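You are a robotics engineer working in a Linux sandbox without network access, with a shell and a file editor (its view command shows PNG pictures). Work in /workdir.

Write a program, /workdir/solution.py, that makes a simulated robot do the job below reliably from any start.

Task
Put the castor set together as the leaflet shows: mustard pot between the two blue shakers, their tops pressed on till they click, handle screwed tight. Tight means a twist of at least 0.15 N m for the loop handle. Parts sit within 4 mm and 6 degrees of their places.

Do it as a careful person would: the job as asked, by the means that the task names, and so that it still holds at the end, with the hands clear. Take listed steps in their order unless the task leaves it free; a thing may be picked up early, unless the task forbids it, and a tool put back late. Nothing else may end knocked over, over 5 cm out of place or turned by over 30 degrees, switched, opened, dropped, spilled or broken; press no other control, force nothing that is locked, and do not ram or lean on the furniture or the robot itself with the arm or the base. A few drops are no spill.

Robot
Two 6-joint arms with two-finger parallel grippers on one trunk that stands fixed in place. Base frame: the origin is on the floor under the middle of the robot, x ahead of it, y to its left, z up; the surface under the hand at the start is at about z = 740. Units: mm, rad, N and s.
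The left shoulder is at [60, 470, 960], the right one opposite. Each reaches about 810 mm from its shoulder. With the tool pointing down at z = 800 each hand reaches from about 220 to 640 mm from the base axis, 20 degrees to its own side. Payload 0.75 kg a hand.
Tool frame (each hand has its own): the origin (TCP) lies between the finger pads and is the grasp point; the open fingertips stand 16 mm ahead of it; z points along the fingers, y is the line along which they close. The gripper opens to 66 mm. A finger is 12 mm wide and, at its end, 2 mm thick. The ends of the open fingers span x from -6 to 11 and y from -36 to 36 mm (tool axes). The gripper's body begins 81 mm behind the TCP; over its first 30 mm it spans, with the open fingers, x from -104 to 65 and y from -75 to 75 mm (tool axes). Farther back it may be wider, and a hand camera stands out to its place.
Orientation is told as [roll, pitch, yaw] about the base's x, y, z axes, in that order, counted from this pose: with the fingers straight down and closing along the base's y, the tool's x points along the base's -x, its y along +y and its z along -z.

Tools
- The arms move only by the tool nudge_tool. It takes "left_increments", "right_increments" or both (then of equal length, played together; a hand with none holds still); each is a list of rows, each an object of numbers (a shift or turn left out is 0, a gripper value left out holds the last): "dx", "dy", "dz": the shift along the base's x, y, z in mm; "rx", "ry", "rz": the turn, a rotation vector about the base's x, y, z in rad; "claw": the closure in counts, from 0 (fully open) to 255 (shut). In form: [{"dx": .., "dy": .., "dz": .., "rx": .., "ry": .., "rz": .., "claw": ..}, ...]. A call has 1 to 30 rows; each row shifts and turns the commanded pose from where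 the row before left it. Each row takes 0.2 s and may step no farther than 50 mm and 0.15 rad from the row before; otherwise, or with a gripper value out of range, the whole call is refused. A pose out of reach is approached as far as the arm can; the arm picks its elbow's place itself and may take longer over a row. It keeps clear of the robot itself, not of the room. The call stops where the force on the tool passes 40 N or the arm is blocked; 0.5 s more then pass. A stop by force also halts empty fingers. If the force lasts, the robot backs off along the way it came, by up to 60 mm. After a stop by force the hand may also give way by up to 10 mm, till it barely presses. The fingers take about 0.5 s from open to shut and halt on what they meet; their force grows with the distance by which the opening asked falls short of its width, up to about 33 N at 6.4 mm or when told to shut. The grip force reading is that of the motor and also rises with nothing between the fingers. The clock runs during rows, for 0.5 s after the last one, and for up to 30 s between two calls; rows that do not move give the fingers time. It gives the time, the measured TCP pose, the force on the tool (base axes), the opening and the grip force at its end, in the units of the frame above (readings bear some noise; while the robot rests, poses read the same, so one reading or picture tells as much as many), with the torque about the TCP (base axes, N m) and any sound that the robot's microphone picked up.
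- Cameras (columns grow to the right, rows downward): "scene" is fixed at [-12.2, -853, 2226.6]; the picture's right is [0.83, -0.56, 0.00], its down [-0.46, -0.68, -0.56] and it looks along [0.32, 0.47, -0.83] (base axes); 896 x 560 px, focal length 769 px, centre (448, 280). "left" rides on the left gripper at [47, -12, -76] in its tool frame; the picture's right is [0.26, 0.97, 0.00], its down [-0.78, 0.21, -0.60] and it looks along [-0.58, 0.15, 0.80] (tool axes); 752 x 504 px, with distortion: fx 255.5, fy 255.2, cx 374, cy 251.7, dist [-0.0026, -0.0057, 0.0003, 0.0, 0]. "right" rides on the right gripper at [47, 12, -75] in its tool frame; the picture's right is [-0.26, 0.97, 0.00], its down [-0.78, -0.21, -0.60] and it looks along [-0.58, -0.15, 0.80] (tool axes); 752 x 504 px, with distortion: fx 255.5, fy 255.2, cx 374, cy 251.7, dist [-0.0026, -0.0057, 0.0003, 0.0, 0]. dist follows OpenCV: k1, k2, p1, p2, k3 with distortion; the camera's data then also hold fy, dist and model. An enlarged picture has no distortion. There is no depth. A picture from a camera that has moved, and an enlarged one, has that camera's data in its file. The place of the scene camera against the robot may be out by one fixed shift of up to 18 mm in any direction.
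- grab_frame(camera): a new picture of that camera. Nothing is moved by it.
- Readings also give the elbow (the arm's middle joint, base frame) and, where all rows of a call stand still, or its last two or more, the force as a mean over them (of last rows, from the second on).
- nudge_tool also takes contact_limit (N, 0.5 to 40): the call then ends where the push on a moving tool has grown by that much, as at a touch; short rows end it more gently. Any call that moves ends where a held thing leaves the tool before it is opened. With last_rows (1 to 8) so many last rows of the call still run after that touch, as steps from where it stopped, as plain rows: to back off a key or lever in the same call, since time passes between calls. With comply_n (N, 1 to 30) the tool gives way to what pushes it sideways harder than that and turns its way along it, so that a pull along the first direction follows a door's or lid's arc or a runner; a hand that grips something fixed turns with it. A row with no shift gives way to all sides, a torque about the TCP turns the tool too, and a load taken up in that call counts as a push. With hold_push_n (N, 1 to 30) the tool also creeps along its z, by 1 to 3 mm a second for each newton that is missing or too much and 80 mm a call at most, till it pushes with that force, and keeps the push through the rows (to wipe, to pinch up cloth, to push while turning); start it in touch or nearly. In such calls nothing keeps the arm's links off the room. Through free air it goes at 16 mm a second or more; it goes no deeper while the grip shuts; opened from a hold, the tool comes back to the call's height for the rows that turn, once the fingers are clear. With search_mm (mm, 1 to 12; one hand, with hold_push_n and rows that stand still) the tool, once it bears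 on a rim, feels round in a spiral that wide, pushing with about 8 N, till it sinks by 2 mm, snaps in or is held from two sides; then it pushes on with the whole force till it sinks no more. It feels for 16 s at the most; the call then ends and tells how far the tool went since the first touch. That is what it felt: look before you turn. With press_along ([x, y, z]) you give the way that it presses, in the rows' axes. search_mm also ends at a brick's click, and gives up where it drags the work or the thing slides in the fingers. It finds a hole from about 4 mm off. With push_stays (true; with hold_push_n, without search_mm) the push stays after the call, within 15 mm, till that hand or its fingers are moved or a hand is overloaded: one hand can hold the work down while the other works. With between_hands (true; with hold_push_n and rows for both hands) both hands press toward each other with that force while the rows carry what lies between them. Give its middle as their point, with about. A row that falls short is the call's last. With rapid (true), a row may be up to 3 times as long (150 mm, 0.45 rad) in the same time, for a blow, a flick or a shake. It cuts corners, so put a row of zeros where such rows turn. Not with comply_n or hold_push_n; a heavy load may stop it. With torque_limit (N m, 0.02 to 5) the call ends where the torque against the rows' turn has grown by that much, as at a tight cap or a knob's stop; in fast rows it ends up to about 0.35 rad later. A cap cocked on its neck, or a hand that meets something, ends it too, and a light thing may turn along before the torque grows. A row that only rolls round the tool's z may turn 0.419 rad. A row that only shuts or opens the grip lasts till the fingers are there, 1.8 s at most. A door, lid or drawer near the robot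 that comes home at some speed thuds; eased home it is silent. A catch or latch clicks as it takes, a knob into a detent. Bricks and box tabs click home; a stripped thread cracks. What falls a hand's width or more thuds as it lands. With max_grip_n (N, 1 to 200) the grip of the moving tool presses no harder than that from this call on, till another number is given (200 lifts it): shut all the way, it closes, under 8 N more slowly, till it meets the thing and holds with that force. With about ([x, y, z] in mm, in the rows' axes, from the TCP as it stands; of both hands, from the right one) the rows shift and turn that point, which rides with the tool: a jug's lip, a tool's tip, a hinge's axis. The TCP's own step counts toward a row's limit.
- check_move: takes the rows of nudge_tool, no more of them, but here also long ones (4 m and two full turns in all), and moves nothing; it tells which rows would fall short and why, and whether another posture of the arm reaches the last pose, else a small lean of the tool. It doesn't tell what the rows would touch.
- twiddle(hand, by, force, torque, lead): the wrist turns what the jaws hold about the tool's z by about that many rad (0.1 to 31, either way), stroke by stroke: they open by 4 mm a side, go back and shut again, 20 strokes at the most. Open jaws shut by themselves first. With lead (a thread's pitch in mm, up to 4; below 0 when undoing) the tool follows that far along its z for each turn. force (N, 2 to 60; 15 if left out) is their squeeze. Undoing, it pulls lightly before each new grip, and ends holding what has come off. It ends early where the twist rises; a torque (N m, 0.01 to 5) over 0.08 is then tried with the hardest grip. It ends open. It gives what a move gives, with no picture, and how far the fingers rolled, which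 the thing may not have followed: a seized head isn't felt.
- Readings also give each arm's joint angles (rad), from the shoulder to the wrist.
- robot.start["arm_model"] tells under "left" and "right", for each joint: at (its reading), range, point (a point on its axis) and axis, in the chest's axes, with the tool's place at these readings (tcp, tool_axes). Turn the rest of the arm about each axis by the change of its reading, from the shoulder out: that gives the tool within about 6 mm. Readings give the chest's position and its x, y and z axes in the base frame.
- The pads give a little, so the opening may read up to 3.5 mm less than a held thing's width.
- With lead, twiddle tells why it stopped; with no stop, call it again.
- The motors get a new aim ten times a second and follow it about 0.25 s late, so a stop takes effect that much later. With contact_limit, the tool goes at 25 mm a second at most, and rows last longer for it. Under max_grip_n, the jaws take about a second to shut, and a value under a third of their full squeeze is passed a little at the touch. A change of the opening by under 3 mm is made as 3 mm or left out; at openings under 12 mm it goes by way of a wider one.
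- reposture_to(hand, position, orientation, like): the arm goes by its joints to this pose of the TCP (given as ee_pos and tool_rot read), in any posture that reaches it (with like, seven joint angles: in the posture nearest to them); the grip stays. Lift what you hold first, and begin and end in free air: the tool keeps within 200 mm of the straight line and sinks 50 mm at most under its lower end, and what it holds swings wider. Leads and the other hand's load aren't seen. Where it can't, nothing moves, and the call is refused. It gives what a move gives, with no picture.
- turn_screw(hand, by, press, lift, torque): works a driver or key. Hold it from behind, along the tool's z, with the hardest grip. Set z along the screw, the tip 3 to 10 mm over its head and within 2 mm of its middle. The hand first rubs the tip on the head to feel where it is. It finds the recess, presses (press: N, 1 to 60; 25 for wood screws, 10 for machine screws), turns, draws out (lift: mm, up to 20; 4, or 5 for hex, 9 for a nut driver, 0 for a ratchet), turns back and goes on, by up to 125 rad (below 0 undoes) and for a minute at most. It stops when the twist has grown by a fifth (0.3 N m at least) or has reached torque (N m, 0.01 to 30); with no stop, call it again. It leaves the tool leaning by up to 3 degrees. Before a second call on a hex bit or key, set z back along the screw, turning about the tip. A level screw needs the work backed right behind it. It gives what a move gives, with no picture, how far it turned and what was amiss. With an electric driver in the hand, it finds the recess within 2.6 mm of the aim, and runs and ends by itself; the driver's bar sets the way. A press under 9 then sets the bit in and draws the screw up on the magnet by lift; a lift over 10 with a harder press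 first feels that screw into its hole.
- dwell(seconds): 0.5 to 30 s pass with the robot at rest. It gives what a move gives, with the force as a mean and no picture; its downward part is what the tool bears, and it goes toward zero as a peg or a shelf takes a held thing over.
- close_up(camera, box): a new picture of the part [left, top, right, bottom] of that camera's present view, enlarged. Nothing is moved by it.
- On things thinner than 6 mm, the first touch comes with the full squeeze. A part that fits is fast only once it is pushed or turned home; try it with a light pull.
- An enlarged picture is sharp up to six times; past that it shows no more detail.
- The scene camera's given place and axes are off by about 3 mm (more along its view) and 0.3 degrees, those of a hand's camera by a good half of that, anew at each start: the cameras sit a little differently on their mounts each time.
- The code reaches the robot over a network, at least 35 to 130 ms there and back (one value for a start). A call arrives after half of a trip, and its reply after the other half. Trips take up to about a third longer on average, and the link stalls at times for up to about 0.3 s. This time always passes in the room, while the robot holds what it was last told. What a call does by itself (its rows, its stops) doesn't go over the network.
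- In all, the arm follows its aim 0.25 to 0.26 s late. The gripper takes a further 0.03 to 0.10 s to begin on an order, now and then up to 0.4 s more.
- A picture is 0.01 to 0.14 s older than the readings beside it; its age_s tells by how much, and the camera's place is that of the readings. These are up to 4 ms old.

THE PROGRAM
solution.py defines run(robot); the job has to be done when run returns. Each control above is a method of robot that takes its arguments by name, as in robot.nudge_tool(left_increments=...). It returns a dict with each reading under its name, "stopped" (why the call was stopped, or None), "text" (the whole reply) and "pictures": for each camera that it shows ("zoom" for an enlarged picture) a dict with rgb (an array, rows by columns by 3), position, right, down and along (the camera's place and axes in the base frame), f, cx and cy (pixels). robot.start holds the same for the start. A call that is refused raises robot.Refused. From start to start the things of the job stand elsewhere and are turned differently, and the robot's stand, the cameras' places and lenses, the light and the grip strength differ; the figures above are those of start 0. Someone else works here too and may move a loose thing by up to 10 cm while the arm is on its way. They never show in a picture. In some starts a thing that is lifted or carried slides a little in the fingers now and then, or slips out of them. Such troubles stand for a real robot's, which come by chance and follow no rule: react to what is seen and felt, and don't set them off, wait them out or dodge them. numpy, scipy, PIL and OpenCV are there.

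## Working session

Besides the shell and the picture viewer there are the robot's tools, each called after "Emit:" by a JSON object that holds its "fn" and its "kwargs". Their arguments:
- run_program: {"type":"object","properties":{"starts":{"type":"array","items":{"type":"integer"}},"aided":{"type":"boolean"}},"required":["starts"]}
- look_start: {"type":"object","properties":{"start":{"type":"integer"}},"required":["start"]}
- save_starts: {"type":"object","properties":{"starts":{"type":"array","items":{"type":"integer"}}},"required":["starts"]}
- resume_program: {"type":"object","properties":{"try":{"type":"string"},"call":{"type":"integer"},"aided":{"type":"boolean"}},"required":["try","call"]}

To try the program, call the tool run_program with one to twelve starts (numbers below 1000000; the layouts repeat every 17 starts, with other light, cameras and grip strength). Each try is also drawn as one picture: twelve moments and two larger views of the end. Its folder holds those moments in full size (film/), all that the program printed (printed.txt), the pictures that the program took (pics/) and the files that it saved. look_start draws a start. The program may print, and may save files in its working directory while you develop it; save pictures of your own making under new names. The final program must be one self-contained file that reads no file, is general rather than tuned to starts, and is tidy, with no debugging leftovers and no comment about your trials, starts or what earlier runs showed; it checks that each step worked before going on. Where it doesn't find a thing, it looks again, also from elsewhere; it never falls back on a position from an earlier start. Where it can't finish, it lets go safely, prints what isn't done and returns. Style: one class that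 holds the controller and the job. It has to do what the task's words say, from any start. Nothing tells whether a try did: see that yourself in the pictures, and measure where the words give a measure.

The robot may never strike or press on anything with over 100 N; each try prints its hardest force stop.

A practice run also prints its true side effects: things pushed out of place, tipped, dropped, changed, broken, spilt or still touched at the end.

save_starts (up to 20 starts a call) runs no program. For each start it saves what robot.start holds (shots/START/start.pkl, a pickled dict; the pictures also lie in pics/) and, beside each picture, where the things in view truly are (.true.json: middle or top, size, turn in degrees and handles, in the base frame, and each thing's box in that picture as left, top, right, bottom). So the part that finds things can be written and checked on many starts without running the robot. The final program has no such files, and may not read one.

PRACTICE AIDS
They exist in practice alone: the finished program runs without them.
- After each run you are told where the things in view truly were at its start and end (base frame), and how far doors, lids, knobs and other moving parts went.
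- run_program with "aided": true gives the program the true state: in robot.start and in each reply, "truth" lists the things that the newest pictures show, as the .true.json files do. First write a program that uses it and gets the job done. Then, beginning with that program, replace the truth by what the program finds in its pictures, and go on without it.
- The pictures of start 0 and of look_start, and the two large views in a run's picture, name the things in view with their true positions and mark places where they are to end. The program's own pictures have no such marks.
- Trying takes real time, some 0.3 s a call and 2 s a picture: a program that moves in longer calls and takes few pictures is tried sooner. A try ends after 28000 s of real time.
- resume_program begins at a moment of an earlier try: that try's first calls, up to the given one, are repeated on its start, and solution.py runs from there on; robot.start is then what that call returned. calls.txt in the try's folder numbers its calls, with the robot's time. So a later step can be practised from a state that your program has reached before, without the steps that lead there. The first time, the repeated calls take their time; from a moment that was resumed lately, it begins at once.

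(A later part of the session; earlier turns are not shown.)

Emit:
{"fn": "run_program", "kwargs": {"starts": [0,1,2,3,4,5,6,7,8], "aided": true}}

```text
start 0: the program ran to its end; ended at 158 s after 92 calls; force stops 0; side effects: none; picture: runs/009_start0/film.png
truly, at the start (base frame, mm): castor stand middle [468.0, 8.0, 787.0], turned 86.0 degrees; ring frame middle [455.0, 204.0, 761.0], turned 89.0 degrees; red cruet middle [726.0, -341.0, 759.0], turned 98.0 degrees; glass stopper middle [576.0, -382.0, 769.0], turned -137.0 degrees; red cruet middle [405.0, -216.0, 795.0], turned -109.0 degrees; glass stopper middle [649.0, -194.0, 769.0], turned -71.0 degrees; blue shaker middle [521.0, -128.0, 786.0], turned -85.0 degrees; blue shaker middle [507.0, -181.0, 786.0], turned -174.0 degrees; yellow mustard pot middle [610.0, -270.0, 778.0], turned -85.0 degrees; mustard lid middle [667.0, -140.0, 760.0], turned -32.0 degrees; shaker top middle [452.0, -134.0, 760.0], turned -85.0 degrees; shaker top middle [458.0, -204.0, 760.0], turned -85.0 degrees; loop handle middle [456.0, 384.0, 757.0], turned -50.0 degrees; purple felt board middle [508.0, 17.0, 752.0], turned -85.0 degrees
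truly, at the end (base frame, mm): castor stand middle [468.0, 8.0, 787.0], turned 86.0 degrees; ring frame middle [455.0, 204.0, 761.0], turned 89.0 degrees; red cruet middle [726.0, -341.0, 759.0], turned 98.0 degrees; glass stopper middle [576.0, -382.0, 769.0], turned -137.0 degrees; red cruet middle [405.0, -216.0, 795.0], turned -109.0 degrees; glass stopper middle [649.0, -194.0, 769.0], turned -71.0 degrees; blue shaker middle [521.0, -128.0, 786.0], turned -85.0 degrees; blue shaker middle [507.0, -181.0, 786.0], turned -174.0 degrees; yellow mustard pot middle [610.0, -270.0, 778.0], turned -85.0 degrees; mustard lid middle [667.0, -140.0, 760.0], turned -32.0 degrees; shaker top middle [452.0, -134.0, 760.0], turned -85.0 degrees; shaker top middle [458.0, -204.0, 760.0], turned -85.0 degrees; loop handle middle [456.0, 384.0, 757.0], turned -50.0 degrees
1434 [503.33  15.3  749.  ] 0.6 [720.51 -63.83 745.76] 0.69 [ 0.22 -0.15  0.  ] [500.    -0.01 750.7 ]
40
checkpoint sur call 92

start 1: the program ran to its end; ended at 179 s after 93 calls; force stops 0; side effects: none; picture: runs/009_start1/film.png
truly, at the start (base frame, mm): castor stand middle [484.0, 53.0, 787.0], turned -165.0 degrees; ring frame middle [512.0, 257.0, 761.0], turned -88.0 degrees; red cruet middle [608.0, -155.0, 795.0], turned -12.0 degrees; glass stopper middle [487.0, -441.0, 749.0], turned -170.0 degrees; red cruet middle [638.0, 117.0, 795.0], turned -46.0 degrees; glass stopper middle [668.0, -169.0, 760.0], turned -118.0 degrees; blue shaker middle [527.0, -87.0, 786.0], turned -88.0 degrees; blue shaker middle [529.0, -157.0, 786.0], turned -88.0 degrees; yellow mustard pot middle [613.0, -250.0, 778.0], turned 21.0 degrees; mustard lid middle [402.0,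 -101.0, 765.0], turned -172.0 degrees; shaker top middle [457.0, -89.0, 760.0], turned -88.0 degrees; shaker top middle [459.0, -159.0, 760.0], turned -88.0 degrees; loop handle middle [521.0, 383.0, 757.0], turned -93.0 degrees; purple felt board middle [523.0, 58.0, 752.0], turned -88.0 degrees
truly, at the end (base frame, mm): castor stand middle [484.0, 53.0, 787.0], turned -165.0 degrees; ring frame middle [512.0, 257.0, 761.0], turned -88.0 degrees; red cruet middle [608.0, -155.0, 795.0], turned -12.0 degrees; glass stopper middle [487.0, -441.0, 749.0], turned -170.0 degrees; red cruet middle [638.0, 117.0, 795.0], turned -46.0 degrees; glass stopper middle [668.0, -169.0, 760.0], turned -118.0 degrees; blue shaker middle [527.0, -87.0, 786.0], turned -88.0 degrees; blue shaker middle [529.0, -157.0, 786.0], turned -88.0 degrees; yellow mustard pot middle [613.0, -250.0, 778.0], turned 21.0 degrees; mustard lid middle [402.0, -101.0, 765.0], turned -172.0 degrees; shaker top middle [457.0, -89.0, 760.0], turned -88.0 degrees; shaker top middle [459.0, -159.0, 760.0], turned -88.0 degrees; loop handle middle [521.0, 383.0, 757.0], turned -93.0 degrees
1959 [526.01  52.03 749.  ] 0.59 [726.1   72.45 747.92] 0.68 [ 0.1   0.05 -0.  ] [500.     0.   746.74]
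38
checkpoint sur call 93

start 2: the program ran to its end; ended at 185 s after 97 calls; force stops 0; side effects: none; picture: runs/009_start2/film.png
truly, at the start (base frame, mm): castor stand middle [469.0, -32.0, 787.0], turned 11.0 degrees; ring frame middle [481.0, 180.0, 761.0], turned -95.0 degrees; red cruet middle [588.0, -397.0, 795.0], turned 62.0 degrees; glass stopper middle [647.0, -142.0, 769.0], turned -109.0 degrees; red cruet middle [663.0, -284.0, 795.0], turned -83.0 degrees; glass stopper middle [669.0, -219.0, 760.0], turned -147.0 degrees; blue shaker middle [531.0, -178.0, 786.0], turned -88.0 degrees; blue shaker middle [533.0, -248.0, 786.0], turned -88.0 degrees; yellow mustard pot middle [610.0, -326.0, 778.0], turned -88.0 degrees; mustard lid middle [466.0, -354.0, 765.0], turned -124.0 degrees; shaker top middle [461.0, -180.0, 760.0], turned -88.0 degrees; shaker top middle [463.0, -250.0, 760.0], turned -88.0 degrees; loop handle middle [517.0, 312.0, 805.0], turned -88.0 degrees; purple felt board middle [527.0, -33.0, 752.0], turned -88.0 degrees
truly, at the end (base frame, mm): castor stand middle [469.0, -32.0, 787.0], turned 11.0 degrees; ring frame middle [481.0, 180.0, 761.0], turned -95.0 degrees; red cruet middle [588.0, -397.0, 795.0], turned 62.0 degrees; glass stopper middle [647.0, -142.0, 769.0], turned -109.0 degrees; red cruet middle [663.0, -284.0, 795.0], turned -83.0 degrees; glass stopper middle [669.0, -219.0, 760.0], turned -147.0 degrees; blue shaker middle [531.0, -178.0, 786.0], turned -88.0 degrees; blue shaker middle [533.0, -248.0, 786.0], turned -88.0 degrees; yellow mustard pot middle [610.0, -326.0, 778.0], turned -88.0 degrees; mustard lid middle [466.0, -354.0, 765.0], turned -124.0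 degrees; shaker top middle [461.0, -180.0, 760.0], turned -88.0 degrees; shaker top middle [463.0, -250.0, 760.0], turned -88.0 degrees; loop handle middle [517.0, 312.0, 805.0], turned -88.0 degrees
1846 [524.26 -33.25 749.  ] 0.62 [706.22 -93.14 747.16] 0.62 [ 0.09  0.02 -0.  ] [500.     0.   747.72]
40
checkpoint sur call 97

start 3: the program ran to its end; ended at 169 s after 94 calls; force stops 0; side effects: none; picture: runs/009_start3/film.png
truly, at the start (base frame, mm): castor stand middle [451.0, -59.0, 787.0], turned -87.0 degrees; ring frame middle [565.0, 156.0, 761.0], turned -90.0 degrees; red cruet middle [658.0, -192.0, 795.0], turned -16.0 degrees; glass stopper middle [598.0, -429.0, 758.0], turned -92.0 degrees; red cruet middle [634.0, -30.0, 795.0], turned -129.0 degrees; glass stopper middle [645.0, -287.0, 769.0], turned -97.0 degrees; blue shaker middle [568.0, -189.0, 786.0], turned -90.0 degrees; blue shaker middle [567.0, -259.0, 786.0], turned -90.0 degrees; yellow mustard pot middle [645.0, -348.0, 778.0], turned 57.0 degrees; mustard lid middle [625.0, -102.0, 765.0], turned 3.0 degrees; shaker top middle [498.0, -188.0, 760.0], turned -90.0 degrees; shaker top middle [484.0, -278.0, 760.0], turned -126.0 degrees; loop handle middle [571.0, 301.0, 805.0], turned -90.0 degrees; purple felt board middle [569.0, -44.0, 752.0], turned -90.0 degrees
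truly, at the end (base frame, mm): castor stand middle [451.0, -59.0, 787.0], turned -87.0 degrees; ring frame middle [565.0, 156.0, 761.0], turned -90.0 degrees; red cruet middle [658.0, -192.0, 795.0], turned -16.0 degrees; glass stopper middle [598.0, -429.0, 758.0], turned -92.0 degrees; red cruet middle [634.0, -30.0, 795.0], turned -129.0 degrees; glass stopper middle [645.0, -287.0, 769.0], turned -97.0 degrees; blue shaker middle [568.0, -189.0, 786.0], turned -90.0 degrees; blue shaker middle [567.0, -259.0, 786.0], turned -90.0 degrees; yellow mustard pot middle [645.0, -348.0, 778.0], turned 57.0 degrees; mustard lid middle [625.0, -102.0, 765.0], turned 3.0 degrees; shaker top middle [498.0, -188.0, 760.0], turned -90.0 degrees; shaker top middle [484.0, -278.0, 760.0], turned -126.0 degrees; loop handle middle [571.0, 301.0, 805.0], turned -90.0 degrees
2166 [570.9 -41.7 749. ] 0.55 [766.78  28.27 747.5 ] 0.64 [-0.05 -0.02 -0.  ] [500.    -0.   747.07]
41
checkpoint sur call 94

start 4: the program ran to its end; ended at 157 s after 90 calls; force stops 0; side effects: none; picture: runs/009_start4/film.png
truly, at the start (base frame, mm): castor stand middle [459.0, -33.0, 787.0], turned 100.0 degrees; ring frame middle [590.0, 185.0, 761.0], turned -88.0 degrees; red cruet middle [689.0, -92.0, 795.0], turned 60.0 degrees; glass stopper middle [465.0, -207.0, 769.0], turned 117.0 degrees; red cruet middle [787.0, -305.0, 760.0], turned -82.0 degrees; glass stopper middle [664.0, -395.0, 769.0], turned -55.0 degrees; blue shaker middle [564.0, -169.0, 786.0], turned -92.0 degrees; blue shaker middle [583.0, -224.0, 786.0], turned -84.0 degrees; yellow mustard pot middle [666.0, -296.0, 778.0], turned -84.0 degrees; mustard lid middle [655.0, -222.0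, 765.0], turned 173.0 degrees; shaker top middle [506.0, -161.0, 760.0], turned -84.0 degrees; shaker top middle [513.0, -231.0, 760.0], turned -84.0 degrees; loop handle middle [522.0, 318.0, 757.0], turned 62.0 degrees; purple felt board middle [561.0, -10.0, 752.0], turned -84.0 degrees
truly, at the end (base frame, mm): castor stand middle [459.0, -33.0, 787.0], turned 100.0 degrees; ring frame middle [590.0, 185.0, 761.0], turned -88.0 degrees; red cruet middle [689.0, -92.0, 795.0], turned 60.0 degrees; glass stopper middle [465.0, -207.0, 769.0], turned 117.0 degrees; red cruet middle [787.0, -305.0, 760.0], turned -82.0 degrees; glass stopper middle [664.0, -395.0, 769.0], turned -55.0 degrees; blue shaker middle [564.0, -169.0, 786.0], turned -92.0 degrees; blue shaker middle [583.0, -224.0, 786.0], turned -84.0 degrees; yellow mustard pot middle [666.0, -296.0, 778.0], turned -84.0 degrees; mustard lid middle [655.0, -222.0, 765.0], turned 173.0 degrees; shaker top middle [506.0, -161.0, 760.0], turned -84.0 degrees; shaker top middle [513.0, -231.0, 760.0], turned -84.0 degrees; loop handle middle [522.0, 318.0, 757.0], turned 62.0 degrees
1326 [558.81  -3.61 749.  ] 0.49 [764.26  76.01 745.51] 0.65 [ 0.09 -0.24  0.  ] [500.     0.   748.48]
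37
checkpoint sur call 90

start 5: the program ran to its end; ended at 180 s after 93 calls; force stops 0; side effects: none; picture: runs/009_start5/film.png
truly, at the start (base frame, mm): castor stand middle [499.0, 14.0, 787.0], turned -93.0 degrees; ring frame middle [514.0, 213.0, 761.0], turned -93.0 degrees; red cruet middle [556.0, -166.0, 795.0], turned 9.0 degrees; glass stopper middle [637.0, -258.0, 760.0], turned 41.0 degrees; red cruet middle [674.0, -341.0, 760.0], turned -98.0 degrees; glass stopper middle [616.0, -195.0, 769.0], turned -62.0 degrees; blue shaker middle [501.0, -131.0, 786.0], turned -93.0 degrees; blue shaker middle [498.0, -201.0, 786.0], turned -93.0 degrees; yellow mustard pot middle [568.0, -285.0, 778.0], turned -93.0 degrees; mustard lid middle [474.0, -420.0, 760.0], turned 16.0 degrees; shaker top middle [431.0, -128.0, 760.0], turned -93.0 degrees; shaker top middle [428.0, -197.0, 760.0], turned -93.0 degrees; loop handle middle [536.0, 340.0, 757.0], turned -50.0 degrees; purple felt board middle [509.0, 13.0, 752.0], turned -93.0 degrees
truly, at the end (base frame, mm): castor stand middle [499.0, 14.0, 787.0], turned -93.0 degrees; ring frame middle [514.0, 213.0, 761.0], turned -93.0 degrees; red cruet middle [556.0, -166.0, 795.0], turned 9.0 degrees; glass stopper middle [637.0, -258.0, 760.0], turned 41.0 degrees; red cruet middle [674.0, -341.0, 760.0], turned -98.0 degrees; glass stopper middle [616.0, -195.0, 769.0], turned -62.0 degrees; blue shaker middle [501.0, -131.0, 786.0], turned -93.0 degrees; blue shaker middle [498.0, -201.0, 786.0], turned -93.0 degrees; yellow mustard pot middle [568.0, -285.0, 778.0], turned -93.0 degrees; mustard lid middle [474.0, -420.0, 760.0], turned 16.0 degrees; shaker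 top middle [431.0, -128.0, 760.0], turned -93.0 degrees; shaker top middle [428.0, -197.0, 760.0], turned -93.0 degrees; loop handle middle [536.0, 340.0, 757.0], turned -50.0 degrees
2792 [509.51  15.99 749.  ] 0.65 [690.75  21.74 746.75] 0.69 [ 0.09 -0.19  0.  ] [500.   -0.  750.1]
38
checkpoint sur call 93

start 6: the program ran to its end; ended at 155 s after 90 calls; force stops 0; side effects: none; picture: runs/009_start6/film.png
truly, at the start (base frame, mm): castor stand middle [492.0, 107.0, 787.0], turned -89.0 degrees; ring frame middle [417.0, 309.0, 761.0], turned 57.0 degrees; red cruet middle [592.0, -40.0, 795.0], turned -1.0 degrees; glass stopper middle [544.0, -263.0, 758.0], turned -88.0 degrees; red cruet middle [677.0, 31.0, 783.0], turned 78.0 degrees; glass stopper middle [632.0, -145.0, 769.0], turned -36.0 degrees; blue shaker middle [515.0, -32.0, 786.0], turned 46.0 degrees; blue shaker middle [507.0, -108.0, 786.0], turned -89.0 degrees; yellow mustard pot middle [570.0, -196.0, 778.0], turned 114.0 degrees; mustard lid middle [438.0, -188.0, 765.0], turned -94.0 degrees; shaker top middle [436.0, -40.0, 760.0], turned -89.0 degrees; shaker top middle [437.0, -110.0, 760.0], turned -89.0 degrees; loop handle middle [494.0, 503.0, 756.0], turned -124.0 degrees; purple felt board middle [502.0, 107.0, 752.0], turned -89.0 degrees
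truly, at the end (base frame, mm): castor stand middle [492.0, 107.0, 787.0], turned -89.0 degrees; ring frame middle [417.0, 309.0, 761.0], turned 57.0 degrees; red cruet middle [592.0, -40.0, 795.0], turned -1.0 degrees; glass stopper middle [544.0, -263.0, 758.0], turned -88.0 degrees; red cruet middle [677.0, 31.0, 783.0], turned 78.0 degrees; glass stopper middle [632.0, -145.0, 769.0], turned -36.0 degrees; blue shaker middle [515.0, -32.0, 786.0], turned 46.0 degrees; blue shaker middle [507.0, -108.0, 786.0], turned -89.0 degrees; yellow mustard pot middle [570.0, -196.0, 778.0], turned 114.0 degrees; mustard lid middle [438.0, -188.0, 765.0], turned -94.0 degrees; shaker top middle [436.0, -40.0, 760.0], turned -89.0 degrees; shaker top middle [437.0, -110.0, 760.0], turned -89.0 degrees; loop handle middle [494.0, 503.0, 756.0], turned -124.0 degrees
1531 [509.04 104.04 749.  ] 0.65 [691.33  35.79 747.47] 0.74 [ 0.13 -0.04  0.  ] [500.     0.01 744.97]
38
checkpoint sur call 90

start 7: the program ran to its end; ended at 151 s after 85 calls; force stops 0; side effects: none; picture: runs/009_start7/film.png
truly, at the start (base frame, mm): castor stand middle [467.0, 93.0, 787.0], turned -86.0 degrees; ring frame middle [601.0, 291.0, 761.0], turned 177.0 degrees; red cruet middle [598.0, -315.0, 795.0], turned -100.0 degrees; glass stopper middle [595.0, -379.0, 760.0], turned -147.0 degrees; red cruet middle [663.0, -163.0, 795.0], turned 14.0 degrees; glass stopper middle [479.0, -211.0, 769.0], turned -41.0 degrees; blue shaker middle [534.0, -95.0, 786.0], turned -90.0 degrees; blue shaker middle [534.0, -165.0, 786.0], turned -90.0 degrees; yellow mustard pot middle [608.0, -245.0, 778.0], turned -90.0 degrees; mustard lid middle [407.0, -72.0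, 765.0], turned -104.0 degrees; shaker top middle [464.0, -95.0, 760.0], turned -90.0 degrees; shaker top middle [464.0, -165.0, 760.0], turned -90.0 degrees; loop handle middle [548.0, 412.0, 757.0], turned 20.0 degrees; purple felt board middle [534.0, 50.0, 752.0], turned -90.0 degrees
truly, at the end (base frame, mm): castor stand middle [467.0, 93.0, 787.0], turned -86.0 degrees; ring frame middle [601.0, 291.0, 761.0], turned 177.0 degrees; red cruet middle [598.0, -315.0, 795.0], turned -100.0 degrees; glass stopper middle [595.0, -379.0, 760.0], turned -147.0 degrees; red cruet middle [663.0, -163.0, 795.0], turned 14.0 degrees; glass stopper middle [479.0, -211.0, 769.0], turned -41.0 degrees; blue shaker middle [534.0, -95.0, 786.0], turned -90.0 degrees; blue shaker middle [534.0, -165.0, 786.0], turned -90.0 degrees; yellow mustard pot middle [608.0, -245.0, 778.0], turned -90.0 degrees; mustard lid middle [407.0, -72.0, 765.0], turned -104.0 degrees; shaker top middle [464.0, -95.0, 760.0], turned -90.0 degrees; shaker top middle [464.0, -165.0, 760.0], turned -90.0 degrees; loop handle middle [548.0, 412.0, 757.0], turned 20.0 degrees
1582 [534.16  51.72 749.  ] 0.55 [726.56 -16.93 747.13] 0.68 [ 0.2   0.08 -0.  ] [500.     0.01 746.25]
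34
checkpoint sur call 85

start 8: the program ran to its end; ended at 171 s after 91 calls; force stops 0; side effects: none; picture: runs/009_start8/film.png
truly, at the start (base frame, mm): castor stand middle [403.0, -22.0, 787.0], turned 107.0 degrees; ring frame middle [486.0, 217.0, 761.0], turned -141.0 degrees; red cruet middle [655.0, 168.0, 795.0], turned -121.0 degrees; glass stopper middle [481.0, -284.0, 769.0], turned -59.0 degrees; red cruet middle [650.0, 1.0, 795.0], turned 102.0 degrees; glass stopper middle [591.0, -397.0, 769.0], turned 84.0 degrees; blue shaker middle [535.0, -156.0, 786.0], turned -89.0 degrees; blue shaker middle [537.0, -226.0, 786.0], turned -89.0 degrees; yellow mustard pot middle [600.0, -289.0, 778.0], turned -149.0 degrees; mustard lid middle [549.0, -16.0, 765.0], turned -19.0 degrees; shaker top middle [465.0, -158.0, 760.0], turned -89.0 degrees; shaker top middle [467.0, -228.0, 760.0], turned -89.0 degrees; loop handle middle [536.0, 403.0, 755.0], turned 136.0 degrees; purple felt board middle [532.0, -11.0, 752.0], turned -89.0 degrees
truly, at the end (base frame, mm): castor stand middle [403.0, -22.0, 787.0], turned 107.0 degrees; ring frame middle [486.0, 217.0, 761.0], turned -141.0 degrees; red cruet middle [655.0, 168.0, 795.0], turned -121.0 degrees; glass stopper middle [481.0, -284.0, 769.0], turned -59.0 degrees; red cruet middle [650.0, 1.0, 795.0], turned 102.0 degrees; glass stopper middle [591.0, -397.0, 769.0], turned 84.0 degrees; blue shaker middle [535.0, -156.0, 786.0], turned -89.0 degrees; blue shaker middle [537.0, -226.0, 786.0], turned -89.0 degrees; yellow mustard pot middle [600.0, -289.0, 778.0], turned -149.0 degrees; mustard lid middle [549.0, -16.0, 765.0], turned -19.0 degrees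; shaker top middle [465.0, -158.0, 760.0], turned -89.0 degrees; shaker top middle [467.0, -228.0, 760.0], turned -89.0 degrees; loop handle middle [536.0, 403.0, 755.0], turned 136.0 degrees
2350 [531.4  -16.23 749.  ] 0.55 [725.83  48.17 746.5 ] 0.7 [ 0.08 -0.22  0.  ] [499.99  -0.   750.69]
37
checkpoint sur call 91
```

Emit:
{"fn": "run_program", "kwargs": {"starts": [9,10,11,12,13,14,15,16], "aided": true}}

```text
start 9: the program ran to its end; ended at 168 s after 95 calls; force stops 0; side effects: none; picture: runs/010_start9/film.png
truly, at the start (base frame, mm): castor stand middle [535.0, 141.0, 787.0], turned -88.0 degrees; ring frame middle [531.0, 341.0, 761.0], turned -88.0 degrees; red cruet middle [671.0, 79.0, 795.0], turned 178.0 degrees; glass stopper middle [556.0, -189.0, 769.0], turned -141.0 degrees; red cruet middle [651.0, -23.0, 795.0], turned 113.0 degrees; glass stopper middle [575.0, -268.0, 769.0], turned 26.0 degrees; blue shaker middle [565.0, 2.0, 786.0], turned -3.0 degrees; blue shaker middle [553.0, -87.0, 786.0], turned 70.0 degrees; yellow mustard pot middle [632.0, -150.0, 778.0], turned -88.0 degrees; mustard lid middle [413.0, -88.0, 760.0], turned -163.0 degrees; shaker top middle [481.0, -6.0, 760.0], turned -88.0 degrees; shaker top middle [484.0, -76.0, 760.0], turned -88.0 degrees; loop handle middle [531.0, 486.0, 805.0], turned -88.0 degrees; purple felt board middle [545.0, 141.0, 752.0], turned -88.0 degrees
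truly, at the end (base frame, mm): castor stand middle [535.0, 141.0, 787.0], turned -88.0 degrees; ring frame middle [531.0, 341.0, 761.0], turned -88.0 degrees; red cruet middle [671.0, 79.0, 795.0], turned 178.0 degrees; glass stopper middle [556.0, -189.0, 769.0], turned -141.0 degrees; red cruet middle [651.0, -23.0, 795.0], turned 113.0 degrees; glass stopper middle [575.0, -268.0, 769.0], turned 26.0 degrees; blue shaker middle [565.0, 2.0, 786.0], turned -3.0 degrees; blue shaker middle [553.0, -87.0, 786.0], turned 70.0 degrees; yellow mustard pot middle [632.0, -150.0, 778.0], turned -88.0 degrees; mustard lid middle [413.0, -88.0, 760.0], turned -163.0 degrees; shaker top middle [481.0, -6.0, 760.0], turned -88.0 degrees; shaker top middle [484.0, -76.0, 760.0], turned -88.0 degrees; loop handle middle [531.0, 486.0, 805.0], turned -88.0 degrees
2160 [542.94 139.65 749.  ] 0.61 [718.19 103.64 746.57] 0.72 [ 0.19 -0.18  0.  ] [499.99  -0.01 751.36]
43
checkpoint sur call 95

start 10: the program ran to its end; ended at 158 s after 89 calls; force stops 0; side effects: none; picture: runs/010_start10/film.png
truly, at the start (base frame, mm): castor stand middle [513.0, 27.0, 787.0], turned -89.0 degrees; ring frame middle [503.0, 268.0, 761.0], turned 45.0 degrees; red cruet middle [711.0, -143.0, 777.0], turned -77.0 degrees; glass stopper middle [575.0, -384.0, 769.0], turned 117.0 degrees; red cruet middle [629.0, -351.0, 795.0], turned 133.0 degrees; glass stopper middle [537.0, -306.0, 769.0], turned 106.0 degrees; blue shaker middle [532.0, -99.0, 786.0], turned 9.0 degrees; blue shaker middle [527.0, -188.0, 786.0], turned -89.0 degrees; yellow mustard pot middle [604.0, -266.0, 778.0], turned -89.0 degrees; mustard lid middle [469.0, -297.0, 765.0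], turned -28.0 degrees; shaker top middle [456.0, -119.0, 760.0], turned -89.0 degrees; shaker top middle [457.0, -189.0, 760.0], turned -89.0 degrees; loop handle middle [501.0, 411.0, 756.0], turned 20.0 degrees; purple felt board middle [523.0, 27.0, 752.0], turned -89.0 degrees
truly, at the end (base frame, mm): castor stand middle [513.0, 27.0, 787.0], turned -89.0 degrees; ring frame middle [503.0, 268.0, 761.0], turned 45.0 degrees; red cruet middle [711.0, -143.0, 777.0], turned -77.0 degrees; glass stopper middle [575.0, -384.0, 769.0], turned 117.0 degrees; red cruet middle [629.0, -351.0, 795.0], turned 133.0 degrees; glass stopper middle [537.0, -306.0, 769.0], turned 106.0 degrees; blue shaker middle [532.0, -99.0, 786.0], turned 9.0 degrees; blue shaker middle [527.0, -188.0, 786.0], turned -89.0 degrees; yellow mustard pot middle [604.0, -266.0, 778.0], turned -89.0 degrees; mustard lid middle [469.0, -297.0, 765.0], turned -28.0 degrees; shaker top middle [456.0, -119.0, 760.0], turned -89.0 degrees; shaker top middle [457.0, -189.0, 760.0], turned -89.0 degrees; loop handle middle [501.0, 411.0, 756.0], turned 20.0 degrees
1520 [520.14  33.04 749.  ] 0.65 [719.95  46.41 746.55] 0.63 [ 0.07 -0.08  0.  ] [500.     0.   748.19]
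37
checkpoint sur call 89

start 11: the program ran to its end; ended at 171 s after 89 calls; force stops 0; side effects: none; picture: runs/010_start11/film.png
truly, at the start (base frame, mm): castor stand middle [413.0, 50.0, 787.0], turned -19.0 degrees; ring frame middle [533.0, 251.0, 761.0], turned -89.0 degrees; red cruet middle [718.0, 161.0, 782.0], turned 2.0 degrees; glass stopper middle [608.0, -367.0, 769.0], turned -142.0 degrees; red cruet middle [589.0, 29.0, 795.0], turned 163.0 degrees; glass stopper middle [649.0, -167.0, 769.0], turned -56.0 degrees; blue shaker middle [543.0, -93.0, 786.0], turned -89.0 degrees; blue shaker middle [545.0, -163.0, 786.0], turned -89.0 degrees; yellow mustard pot middle [609.0, -262.0, 778.0], turned 85.0 degrees; mustard lid middle [689.0, -240.0, 760.0], turned 19.0 degrees; shaker top middle [473.0, -94.0, 760.0], turned -89.0 degrees; shaker top middle [485.0, -173.0, 760.0], turned 152.0 degrees; loop handle middle [543.0, 378.0, 757.0], turned 83.0 degrees; purple felt board middle [541.0, 52.0, 752.0], turned -89.0 degrees
truly, at the end (base frame, mm): castor stand middle [413.0, 50.0, 787.0], turned -19.0 degrees; ring frame middle [533.0, 251.0, 761.0], turned -89.0 degrees; red cruet middle [718.0, 161.0, 782.0], turned 2.0 degrees; glass stopper middle [608.0, -367.0, 769.0], turned -142.0 degrees; red cruet middle [589.0, 29.0, 795.0], turned 163.0 degrees; glass stopper middle [649.0, -167.0, 769.0], turned -56.0 degrees; blue shaker middle [543.0, -93.0, 786.0], turned -89.0 degrees; blue shaker middle [545.0, -163.0, 786.0], turned -89.0 degrees; yellow mustard pot middle [609.0, -262.0, 778.0], turned 85.0 degrees; mustard lid middle [689.0, -240.0, 760.0], turned 19.0 degrees; shaker top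 middle [473.0, -94.0, 760.0], turned -89.0 degrees; shaker top middle [485.0, -173.0, 760.0], turned 152.0 degrees; loop handle middle [543.0, 378.0, 757.0], turned 83.0 degrees
1665 [542.79  48.98 749.  ] 0.57 [734.16   8.22 746.82] 0.65 [ 0.07 -0.12  0.  ] [500.    -0.   750.27]
35
checkpoint sur call 89

start 12: the program ran to its end; ended at 159 s after 85 calls; force stops 0; side effects: none; picture: runs/010_start12/film.png
truly, at the start (base frame, mm): castor stand middle [534.0, 49.0, 787.0], turned -91.0 degrees; ring frame middle [514.0, 274.0, 761.0], turned 172.0 degrees; red cruet middle [355.0, 82.0, 760.0], turned 85.0 degrees; glass stopper middle [428.0, -154.0, 769.0], turned -12.0 degrees; red cruet middle [715.0, -121.0, 781.0], turned 144.0 degrees; glass stopper middle [555.0, -301.0, 769.0], turned 138.0 degrees; blue shaker middle [541.0, -96.0, 786.0], turned -91.0 degrees; blue shaker middle [540.0, -166.0, 786.0], turned -91.0 degrees; yellow mustard pot middle [629.0, -232.0, 778.0], turned 135.0 degrees; mustard lid middle [405.0, -398.0, 756.0], turned -92.0 degrees; shaker top middle [471.0, -95.0, 760.0], turned -91.0 degrees; shaker top middle [470.0, -165.0, 760.0], turned -91.0 degrees; loop handle middle [536.0, 440.0, 757.0], turned -58.0 degrees; purple felt board middle [544.0, 49.0, 752.0], turned -91.0 degrees
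truly, at the end (base frame, mm): castor stand middle [534.0, 49.0, 787.0], turned -91.0 degrees; ring frame middle [514.0, 274.0, 761.0], turned 172.0 degrees; red cruet middle [355.0, 82.0, 760.0], turned 85.0 degrees; glass stopper middle [428.0, -154.0, 769.0], turned -12.0 degrees; red cruet middle [715.0, -121.0, 781.0], turned 144.0 degrees; blue shaker middle [541.0, -96.0, 786.0], turned -91.0 degrees; blue shaker middle [540.0, -166.0, 786.0], turned -91.0 degrees; yellow mustard pot middle [629.0, -232.0, 778.0], turned 135.0 degrees; mustard lid middle [405.0, -398.0, 756.0], turned -92.0 degrees; shaker top middle [471.0, -95.0, 760.0], turned -91.0 degrees; shaker top middle [470.0, -165.0, 760.0], turned -91.0 degrees; loop handle middle [536.0, 440.0, 757.0], turned -58.0 degrees
2009 [546.11  44.   749.  ] 0.58 [732.33  47.57 747.59] 0.65 [ 0.3   0.12 -0.  ] [500.     0.01 747.28]
34
checkpoint sur call 85

start 13: the program ran to its end; ended at 185 s after 98 calls; force stops 0; side effects: none; picture: runs/010_start13/film.png
truly, at the start (base frame, mm): castor stand middle [506.0, -23.0, 787.0], turned -86.0 degrees; ring frame middle [511.0, 224.0, 761.0], turned 179.0 degrees; red cruet middle [690.0, 127.0, 778.0], turned -78.0 degrees; glass stopper middle [499.0, -299.0, 769.0], turned -59.0 degrees; red cruet middle [629.0, -157.0, 795.0], turned 69.0 degrees; glass stopper middle [527.0, -438.0, 769.0], turned -175.0 degrees; blue shaker middle [526.0, -167.0, 786.0], turned -86.0 degrees; blue shaker middle [531.0, -237.0, 786.0], turned -86.0 degrees; yellow mustard pot middle [597.0, -329.0, 778.0], turned 79.0 degrees; mustard lid middle [635.0, -405.0, 765.0], turned 16.0 degrees; shaker top middle [463.0, -162.0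, 760.0], turned -71.0 degrees; shaker top middle [461.0, -242.0, 760.0], turned -86.0 degrees; loop handle middle [489.0, 403.0, 753.0], turned 77.0 degrees; purple felt board middle [516.0, -23.0, 752.0], turned -86.0 degrees
truly, at the end (base frame, mm): castor stand middle [506.0, -23.0, 787.0], turned -86.0 degrees; ring frame middle [511.0, 224.0, 761.0], turned 179.0 degrees; red cruet middle [690.0, 127.0, 778.0], turned -78.0 degrees; glass stopper middle [499.0, -299.0, 769.0], turned -59.0 degrees; red cruet middle [629.0, -157.0, 795.0], turned 69.0 degrees; glass stopper middle [527.0, -438.0, 769.0], turned -175.0 degrees; blue shaker middle [526.0, -167.0, 786.0], turned -86.0 degrees; blue shaker middle [531.0, -237.0, 786.0], turned -86.0 degrees; yellow mustard pot middle [597.0, -329.0, 778.0], turned 79.0 degrees; mustard lid middle [635.0, -405.0, 765.0], turned 16.0 degrees; shaker top middle [463.0, -162.0, 760.0], turned -71.0 degrees; shaker top middle [461.0, -242.0, 760.0], turned -86.0 degrees; loop handle middle [489.0, 403.0, 753.0], turned 77.0 degrees
2583 [516.75 -20.06 749.  ] 0.59 [704.95 -15.23 748.38] 0.57 [ 0.24  0.12 -0.  ] [499.99   0.02 744.66]
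43
checkpoint sur call 98

start 14: the program ran to its end; ended at 158 s after 92 calls; force stops 0; side effects: none; picture: runs/010_start14/film.png
truly, at the start (base frame, mm): castor stand middle [531.0, 75.0, 787.0], turned -94.0 degrees; ring frame middle [557.0, 273.0, 761.0], turned -91.0 degrees; red cruet middle [538.0, -205.0, 795.0], turned 166.0 degrees; glass stopper middle [564.0, -307.0, 769.0], turned -18.0 degrees; red cruet middle [651.0, -151.0, 795.0], turned -126.0 degrees; glass stopper middle [529.0, -385.0, 749.0], turned -5.0 degrees; blue shaker middle [532.0, -70.0, 786.0], turned -94.0 degrees; blue shaker middle [527.0, -140.0, 786.0], turned -94.0 degrees; yellow mustard pot middle [597.0, -224.0, 778.0], turned -94.0 degrees; mustard lid middle [625.0, -317.0, 765.0], turned 123.0 degrees; shaker top middle [473.0, -53.0, 760.0], turned -128.0 degrees; shaker top middle [458.0, -135.0, 760.0], turned -94.0 degrees; loop handle middle [576.0, 449.0, 757.0], turned -24.0 degrees; purple felt board middle [541.0, 75.0, 752.0], turned -94.0 degrees
truly, at the end (base frame, mm): castor stand middle [531.0, 75.0, 787.0], turned -94.0 degrees; ring frame middle [557.0, 273.0, 761.0], turned -91.0 degrees; red cruet middle [538.0, -205.0, 795.0], turned 166.0 degrees; glass stopper middle [564.0, -307.0, 769.0], turned -18.0 degrees; red cruet middle [651.0, -151.0, 795.0], turned -126.0 degrees; glass stopper middle [529.0, -385.0, 749.0], turned -5.0 degrees; blue shaker middle [532.0, -70.0, 786.0], turned -94.0 degrees; blue shaker middle [527.0, -140.0, 786.0], turned -94.0 degrees; yellow mustard pot middle [597.0, -224.0, 778.0], turned -94.0 degrees; mustard lid middle [625.0, -317.0, 765.0], turned 123.0 degrees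; shaker top middle [473.0, -53.0, 760.0], turned -128.0 degrees; shaker top middle [458.0, -135.0, 760.0], turned -94.0 degrees; loop handle middle [576.0, 449.0, 757.0], turned -24.0 degrees
2102 [546.29  71.39 749.  ] 0.65 [717.82  33.87 747.02] 0.66 [ 0.34 -0.01 -0.  ] [500.     0.01 746.49]
39
checkpoint sur call 92

start 15: the program ran to its end; ended at 169 s after 95 calls; force stops 0; side effects: none; picture: runs/010_start15/film.png
truly, at the start (base frame, mm): castor stand middle [516.0, -177.0, 787.0], turned -7.0 degrees; ring frame middle [512.0, 56.0, 761.0], turned -4.0 degrees; red cruet middle [449.0, -432.0, 795.0], turned 14.0 degrees; glass stopper middle [644.0, -306.0, 769.0], turned -73.0 degrees; red cruet middle [672.0, -163.0, 795.0], turned -83.0 degrees; glass stopper middle [474.0, -659.0, 749.0], turned -22.0 degrees; blue shaker middle [548.0, -305.0, 786.0], turned -91.0 degrees; blue shaker middle [547.0, -375.0, 786.0], turned -91.0 degrees; yellow mustard pot middle [631.0, -461.0, 778.0], turned -108.0 degrees; mustard lid middle [404.0, -323.0, 760.0], turned 133.0 degrees; shaker top middle [478.0, -303.0, 760.0], turned -91.0 degrees; shaker top middle [477.0, -373.0, 760.0], turned -91.0 degrees; loop handle middle [565.0, 266.0, 755.0], turned 133.0 degrees; purple felt board middle [551.0, -160.0, 752.0], turned -91.0 degrees
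truly, at the end (base frame, mm): castor stand middle [516.0, -177.0, 787.0], turned -7.0 degrees; ring frame middle [512.0, 56.0, 761.0], turned -4.0 degrees; red cruet middle [449.0, -432.0, 795.0], turned 14.0 degrees; glass stopper middle [644.0, -306.0, 769.0], turned -73.0 degrees; red cruet middle [672.0, -163.0, 795.0], turned -83.0 degrees; glass stopper middle [474.0, -659.0, 749.0], turned -22.0 degrees; blue shaker middle [547.0, -375.0, 786.0], turned -91.0 degrees; yellow mustard pot middle [631.0, -461.0, 778.0], turned -108.0 degrees; mustard lid middle [404.0, -323.0, 760.0], turned 133.0 degrees; shaker top middle [478.0, -303.0, 760.0], turned -91.0 degrees; shaker top middle [477.0, -373.0, 760.0], turned -91.0 degrees; loop handle middle [565.0, 266.0, 755.0], turned 133.0 degrees
1861 [ 555.91 -158.63  749.  ] 0.6 [ 714.84 -113.45  746.9 ] 0.64 [ 0.06  0.03 -0.  ] [500.     0.   748.51]
42
checkpoint sur call 95

start 16: the program ran to its end; ended at 190 s after 102 calls; force stops 0; side effects: none; picture: runs/010_start16/film.png
truly, at the start (base frame, mm): castor stand middle [546.0, -65.0, 787.0], turned 85.0 degrees; ring frame middle [468.0, 133.0, 761.0], turned -86.0 degrees; red cruet middle [492.0, -350.0, 795.0], turned -98.0 degrees; glass stopper middle [621.0, -203.0, 769.0], turned 22.0 degrees; red cruet middle [622.0, -266.0, 795.0], turned -20.0 degrees; glass stopper middle [552.0, -430.0, 769.0], turned -20.0 degrees; blue shaker middle [502.0, -200.0, 786.0], turned 6.0 degrees; blue shaker middle [502.0, -281.0, 786.0], turned -86.0 degrees; yellow mustard pot middle [582.0, -355.0, 778.0], turned -86.0 degrees; mustard lid middle [602.0, -419.0, 765.0], turned 22.0 degrees; shaker top middle [409.0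, -206.0, 760.0], turned 97.0 degrees; shaker top middle [432.0, -286.0, 760.0], turned -86.0 degrees; loop handle middle [455.0, 313.0, 757.0], turned -147.0 degrees; purple felt board middle [487.0, -66.0, 752.0], turned -86.0 degrees
truly, at the end (base frame, mm): castor stand middle [546.0, -65.0, 787.0], turned 85.0 degrees; ring frame middle [468.0, 133.0, 761.0], turned -86.0 degrees; red cruet middle [492.0, -350.0, 795.0], turned -98.0 degrees; red cruet middle [622.0, -266.0, 795.0], turned -20.0 degrees; glass stopper middle [552.0, -430.0, 769.0], turned -20.0 degrees; blue shaker middle [502.0, -200.0, 786.0], turned 6.0 degrees; blue shaker middle [502.0, -281.0, 786.0], turned -86.0 degrees; yellow mustard pot middle [582.0, -355.0, 778.0], turned -86.0 degrees; mustard lid middle [602.0, -419.0, 765.0], turned 22.0 degrees; shaker top middle [409.0, -206.0, 760.0], turned 97.0 degrees; shaker top middle [432.0, -286.0, 760.0], turned -86.0 degrees; loop handle middle [455.0, 313.0, 757.0], turned -147.0 degrees
2708 [493.07 -67.22 749.  ] 0.58 [692.78  21.68 747.54] 0.71 [ 0.13 -0.08  0.  ] [500.     0.   748.82]
42
checkpoint sur call 102
```

```bash
cd /workdir; ls runs; du -sh runs; df -h . | tail -1
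```

```text
002_start1
003_start2
004_start2
005_start20
005_start3
006_start3
007_start2
008_start2
009_start0
009_start1
009_start2
009_start3
009_start4
009_start5
009_start6
009_start7
009_start8
010_start10
010_start11
010_start12
010_start13
010_start14
010_start15
010_start16
010_start9
2.0G	runs
/dev/vda        252G  3.5G   78G   5% /
```

```bash
cd /workdir; ls -la src; wc -l src/*; cat build.sh
```

```text
total 72
drwxr-xr-x 2 agent agent  4096 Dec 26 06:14 .
drwxr-xr-x 9 agent agent  4096 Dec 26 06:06 ..
-rw-r--r-- 1 agent agent  2425 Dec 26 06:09 10_head.py
-rw-r--r-- 1 agent agent  4744 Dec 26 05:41 20_arm.py
-rw-r--r-- 1 agent agent  4084 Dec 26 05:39 30_calib.py
-rw-r--r-- 1 agent agent  4575 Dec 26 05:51 35_solids.py
-rw-r--r-- 1 agent agent  4846 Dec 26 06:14 40_parts.py
-rw-r--r-- 1 agent agent  6905 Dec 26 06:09 45_fit.py
-rw-r--r-- 1 agent agent  6041 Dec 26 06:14 50_search.py
-rw-r--r-- 1 agent agent 12099 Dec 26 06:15 60_motion.py
-rw-r--r-- 1 agent agent  1861 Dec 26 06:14 dev_base.py
   88 src/10_head.py
  108 src/20_arm.py
   88 src/30_calib.py
  100 src/35_solids.py
   84 src/40_parts.py
  120 src/45_fit.py
  109 src/50_search.py
  220 src/60_motion.py
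   26 src/dev_base.py
  943 total
#!/bin/bash
cd /workdir
cat src/[1-8]*.py > core.py
if [ "$1" = final ]; then cat core.py src/9*.py > solution.py; else cat core.py src/dev_base.py ${1:-exp.py} > solution.py; fi
cat core.py src/dev_base.py > devcore.py
python3 -c "import ast;ast.parse(open('/workdir/solution.py').read())"
```

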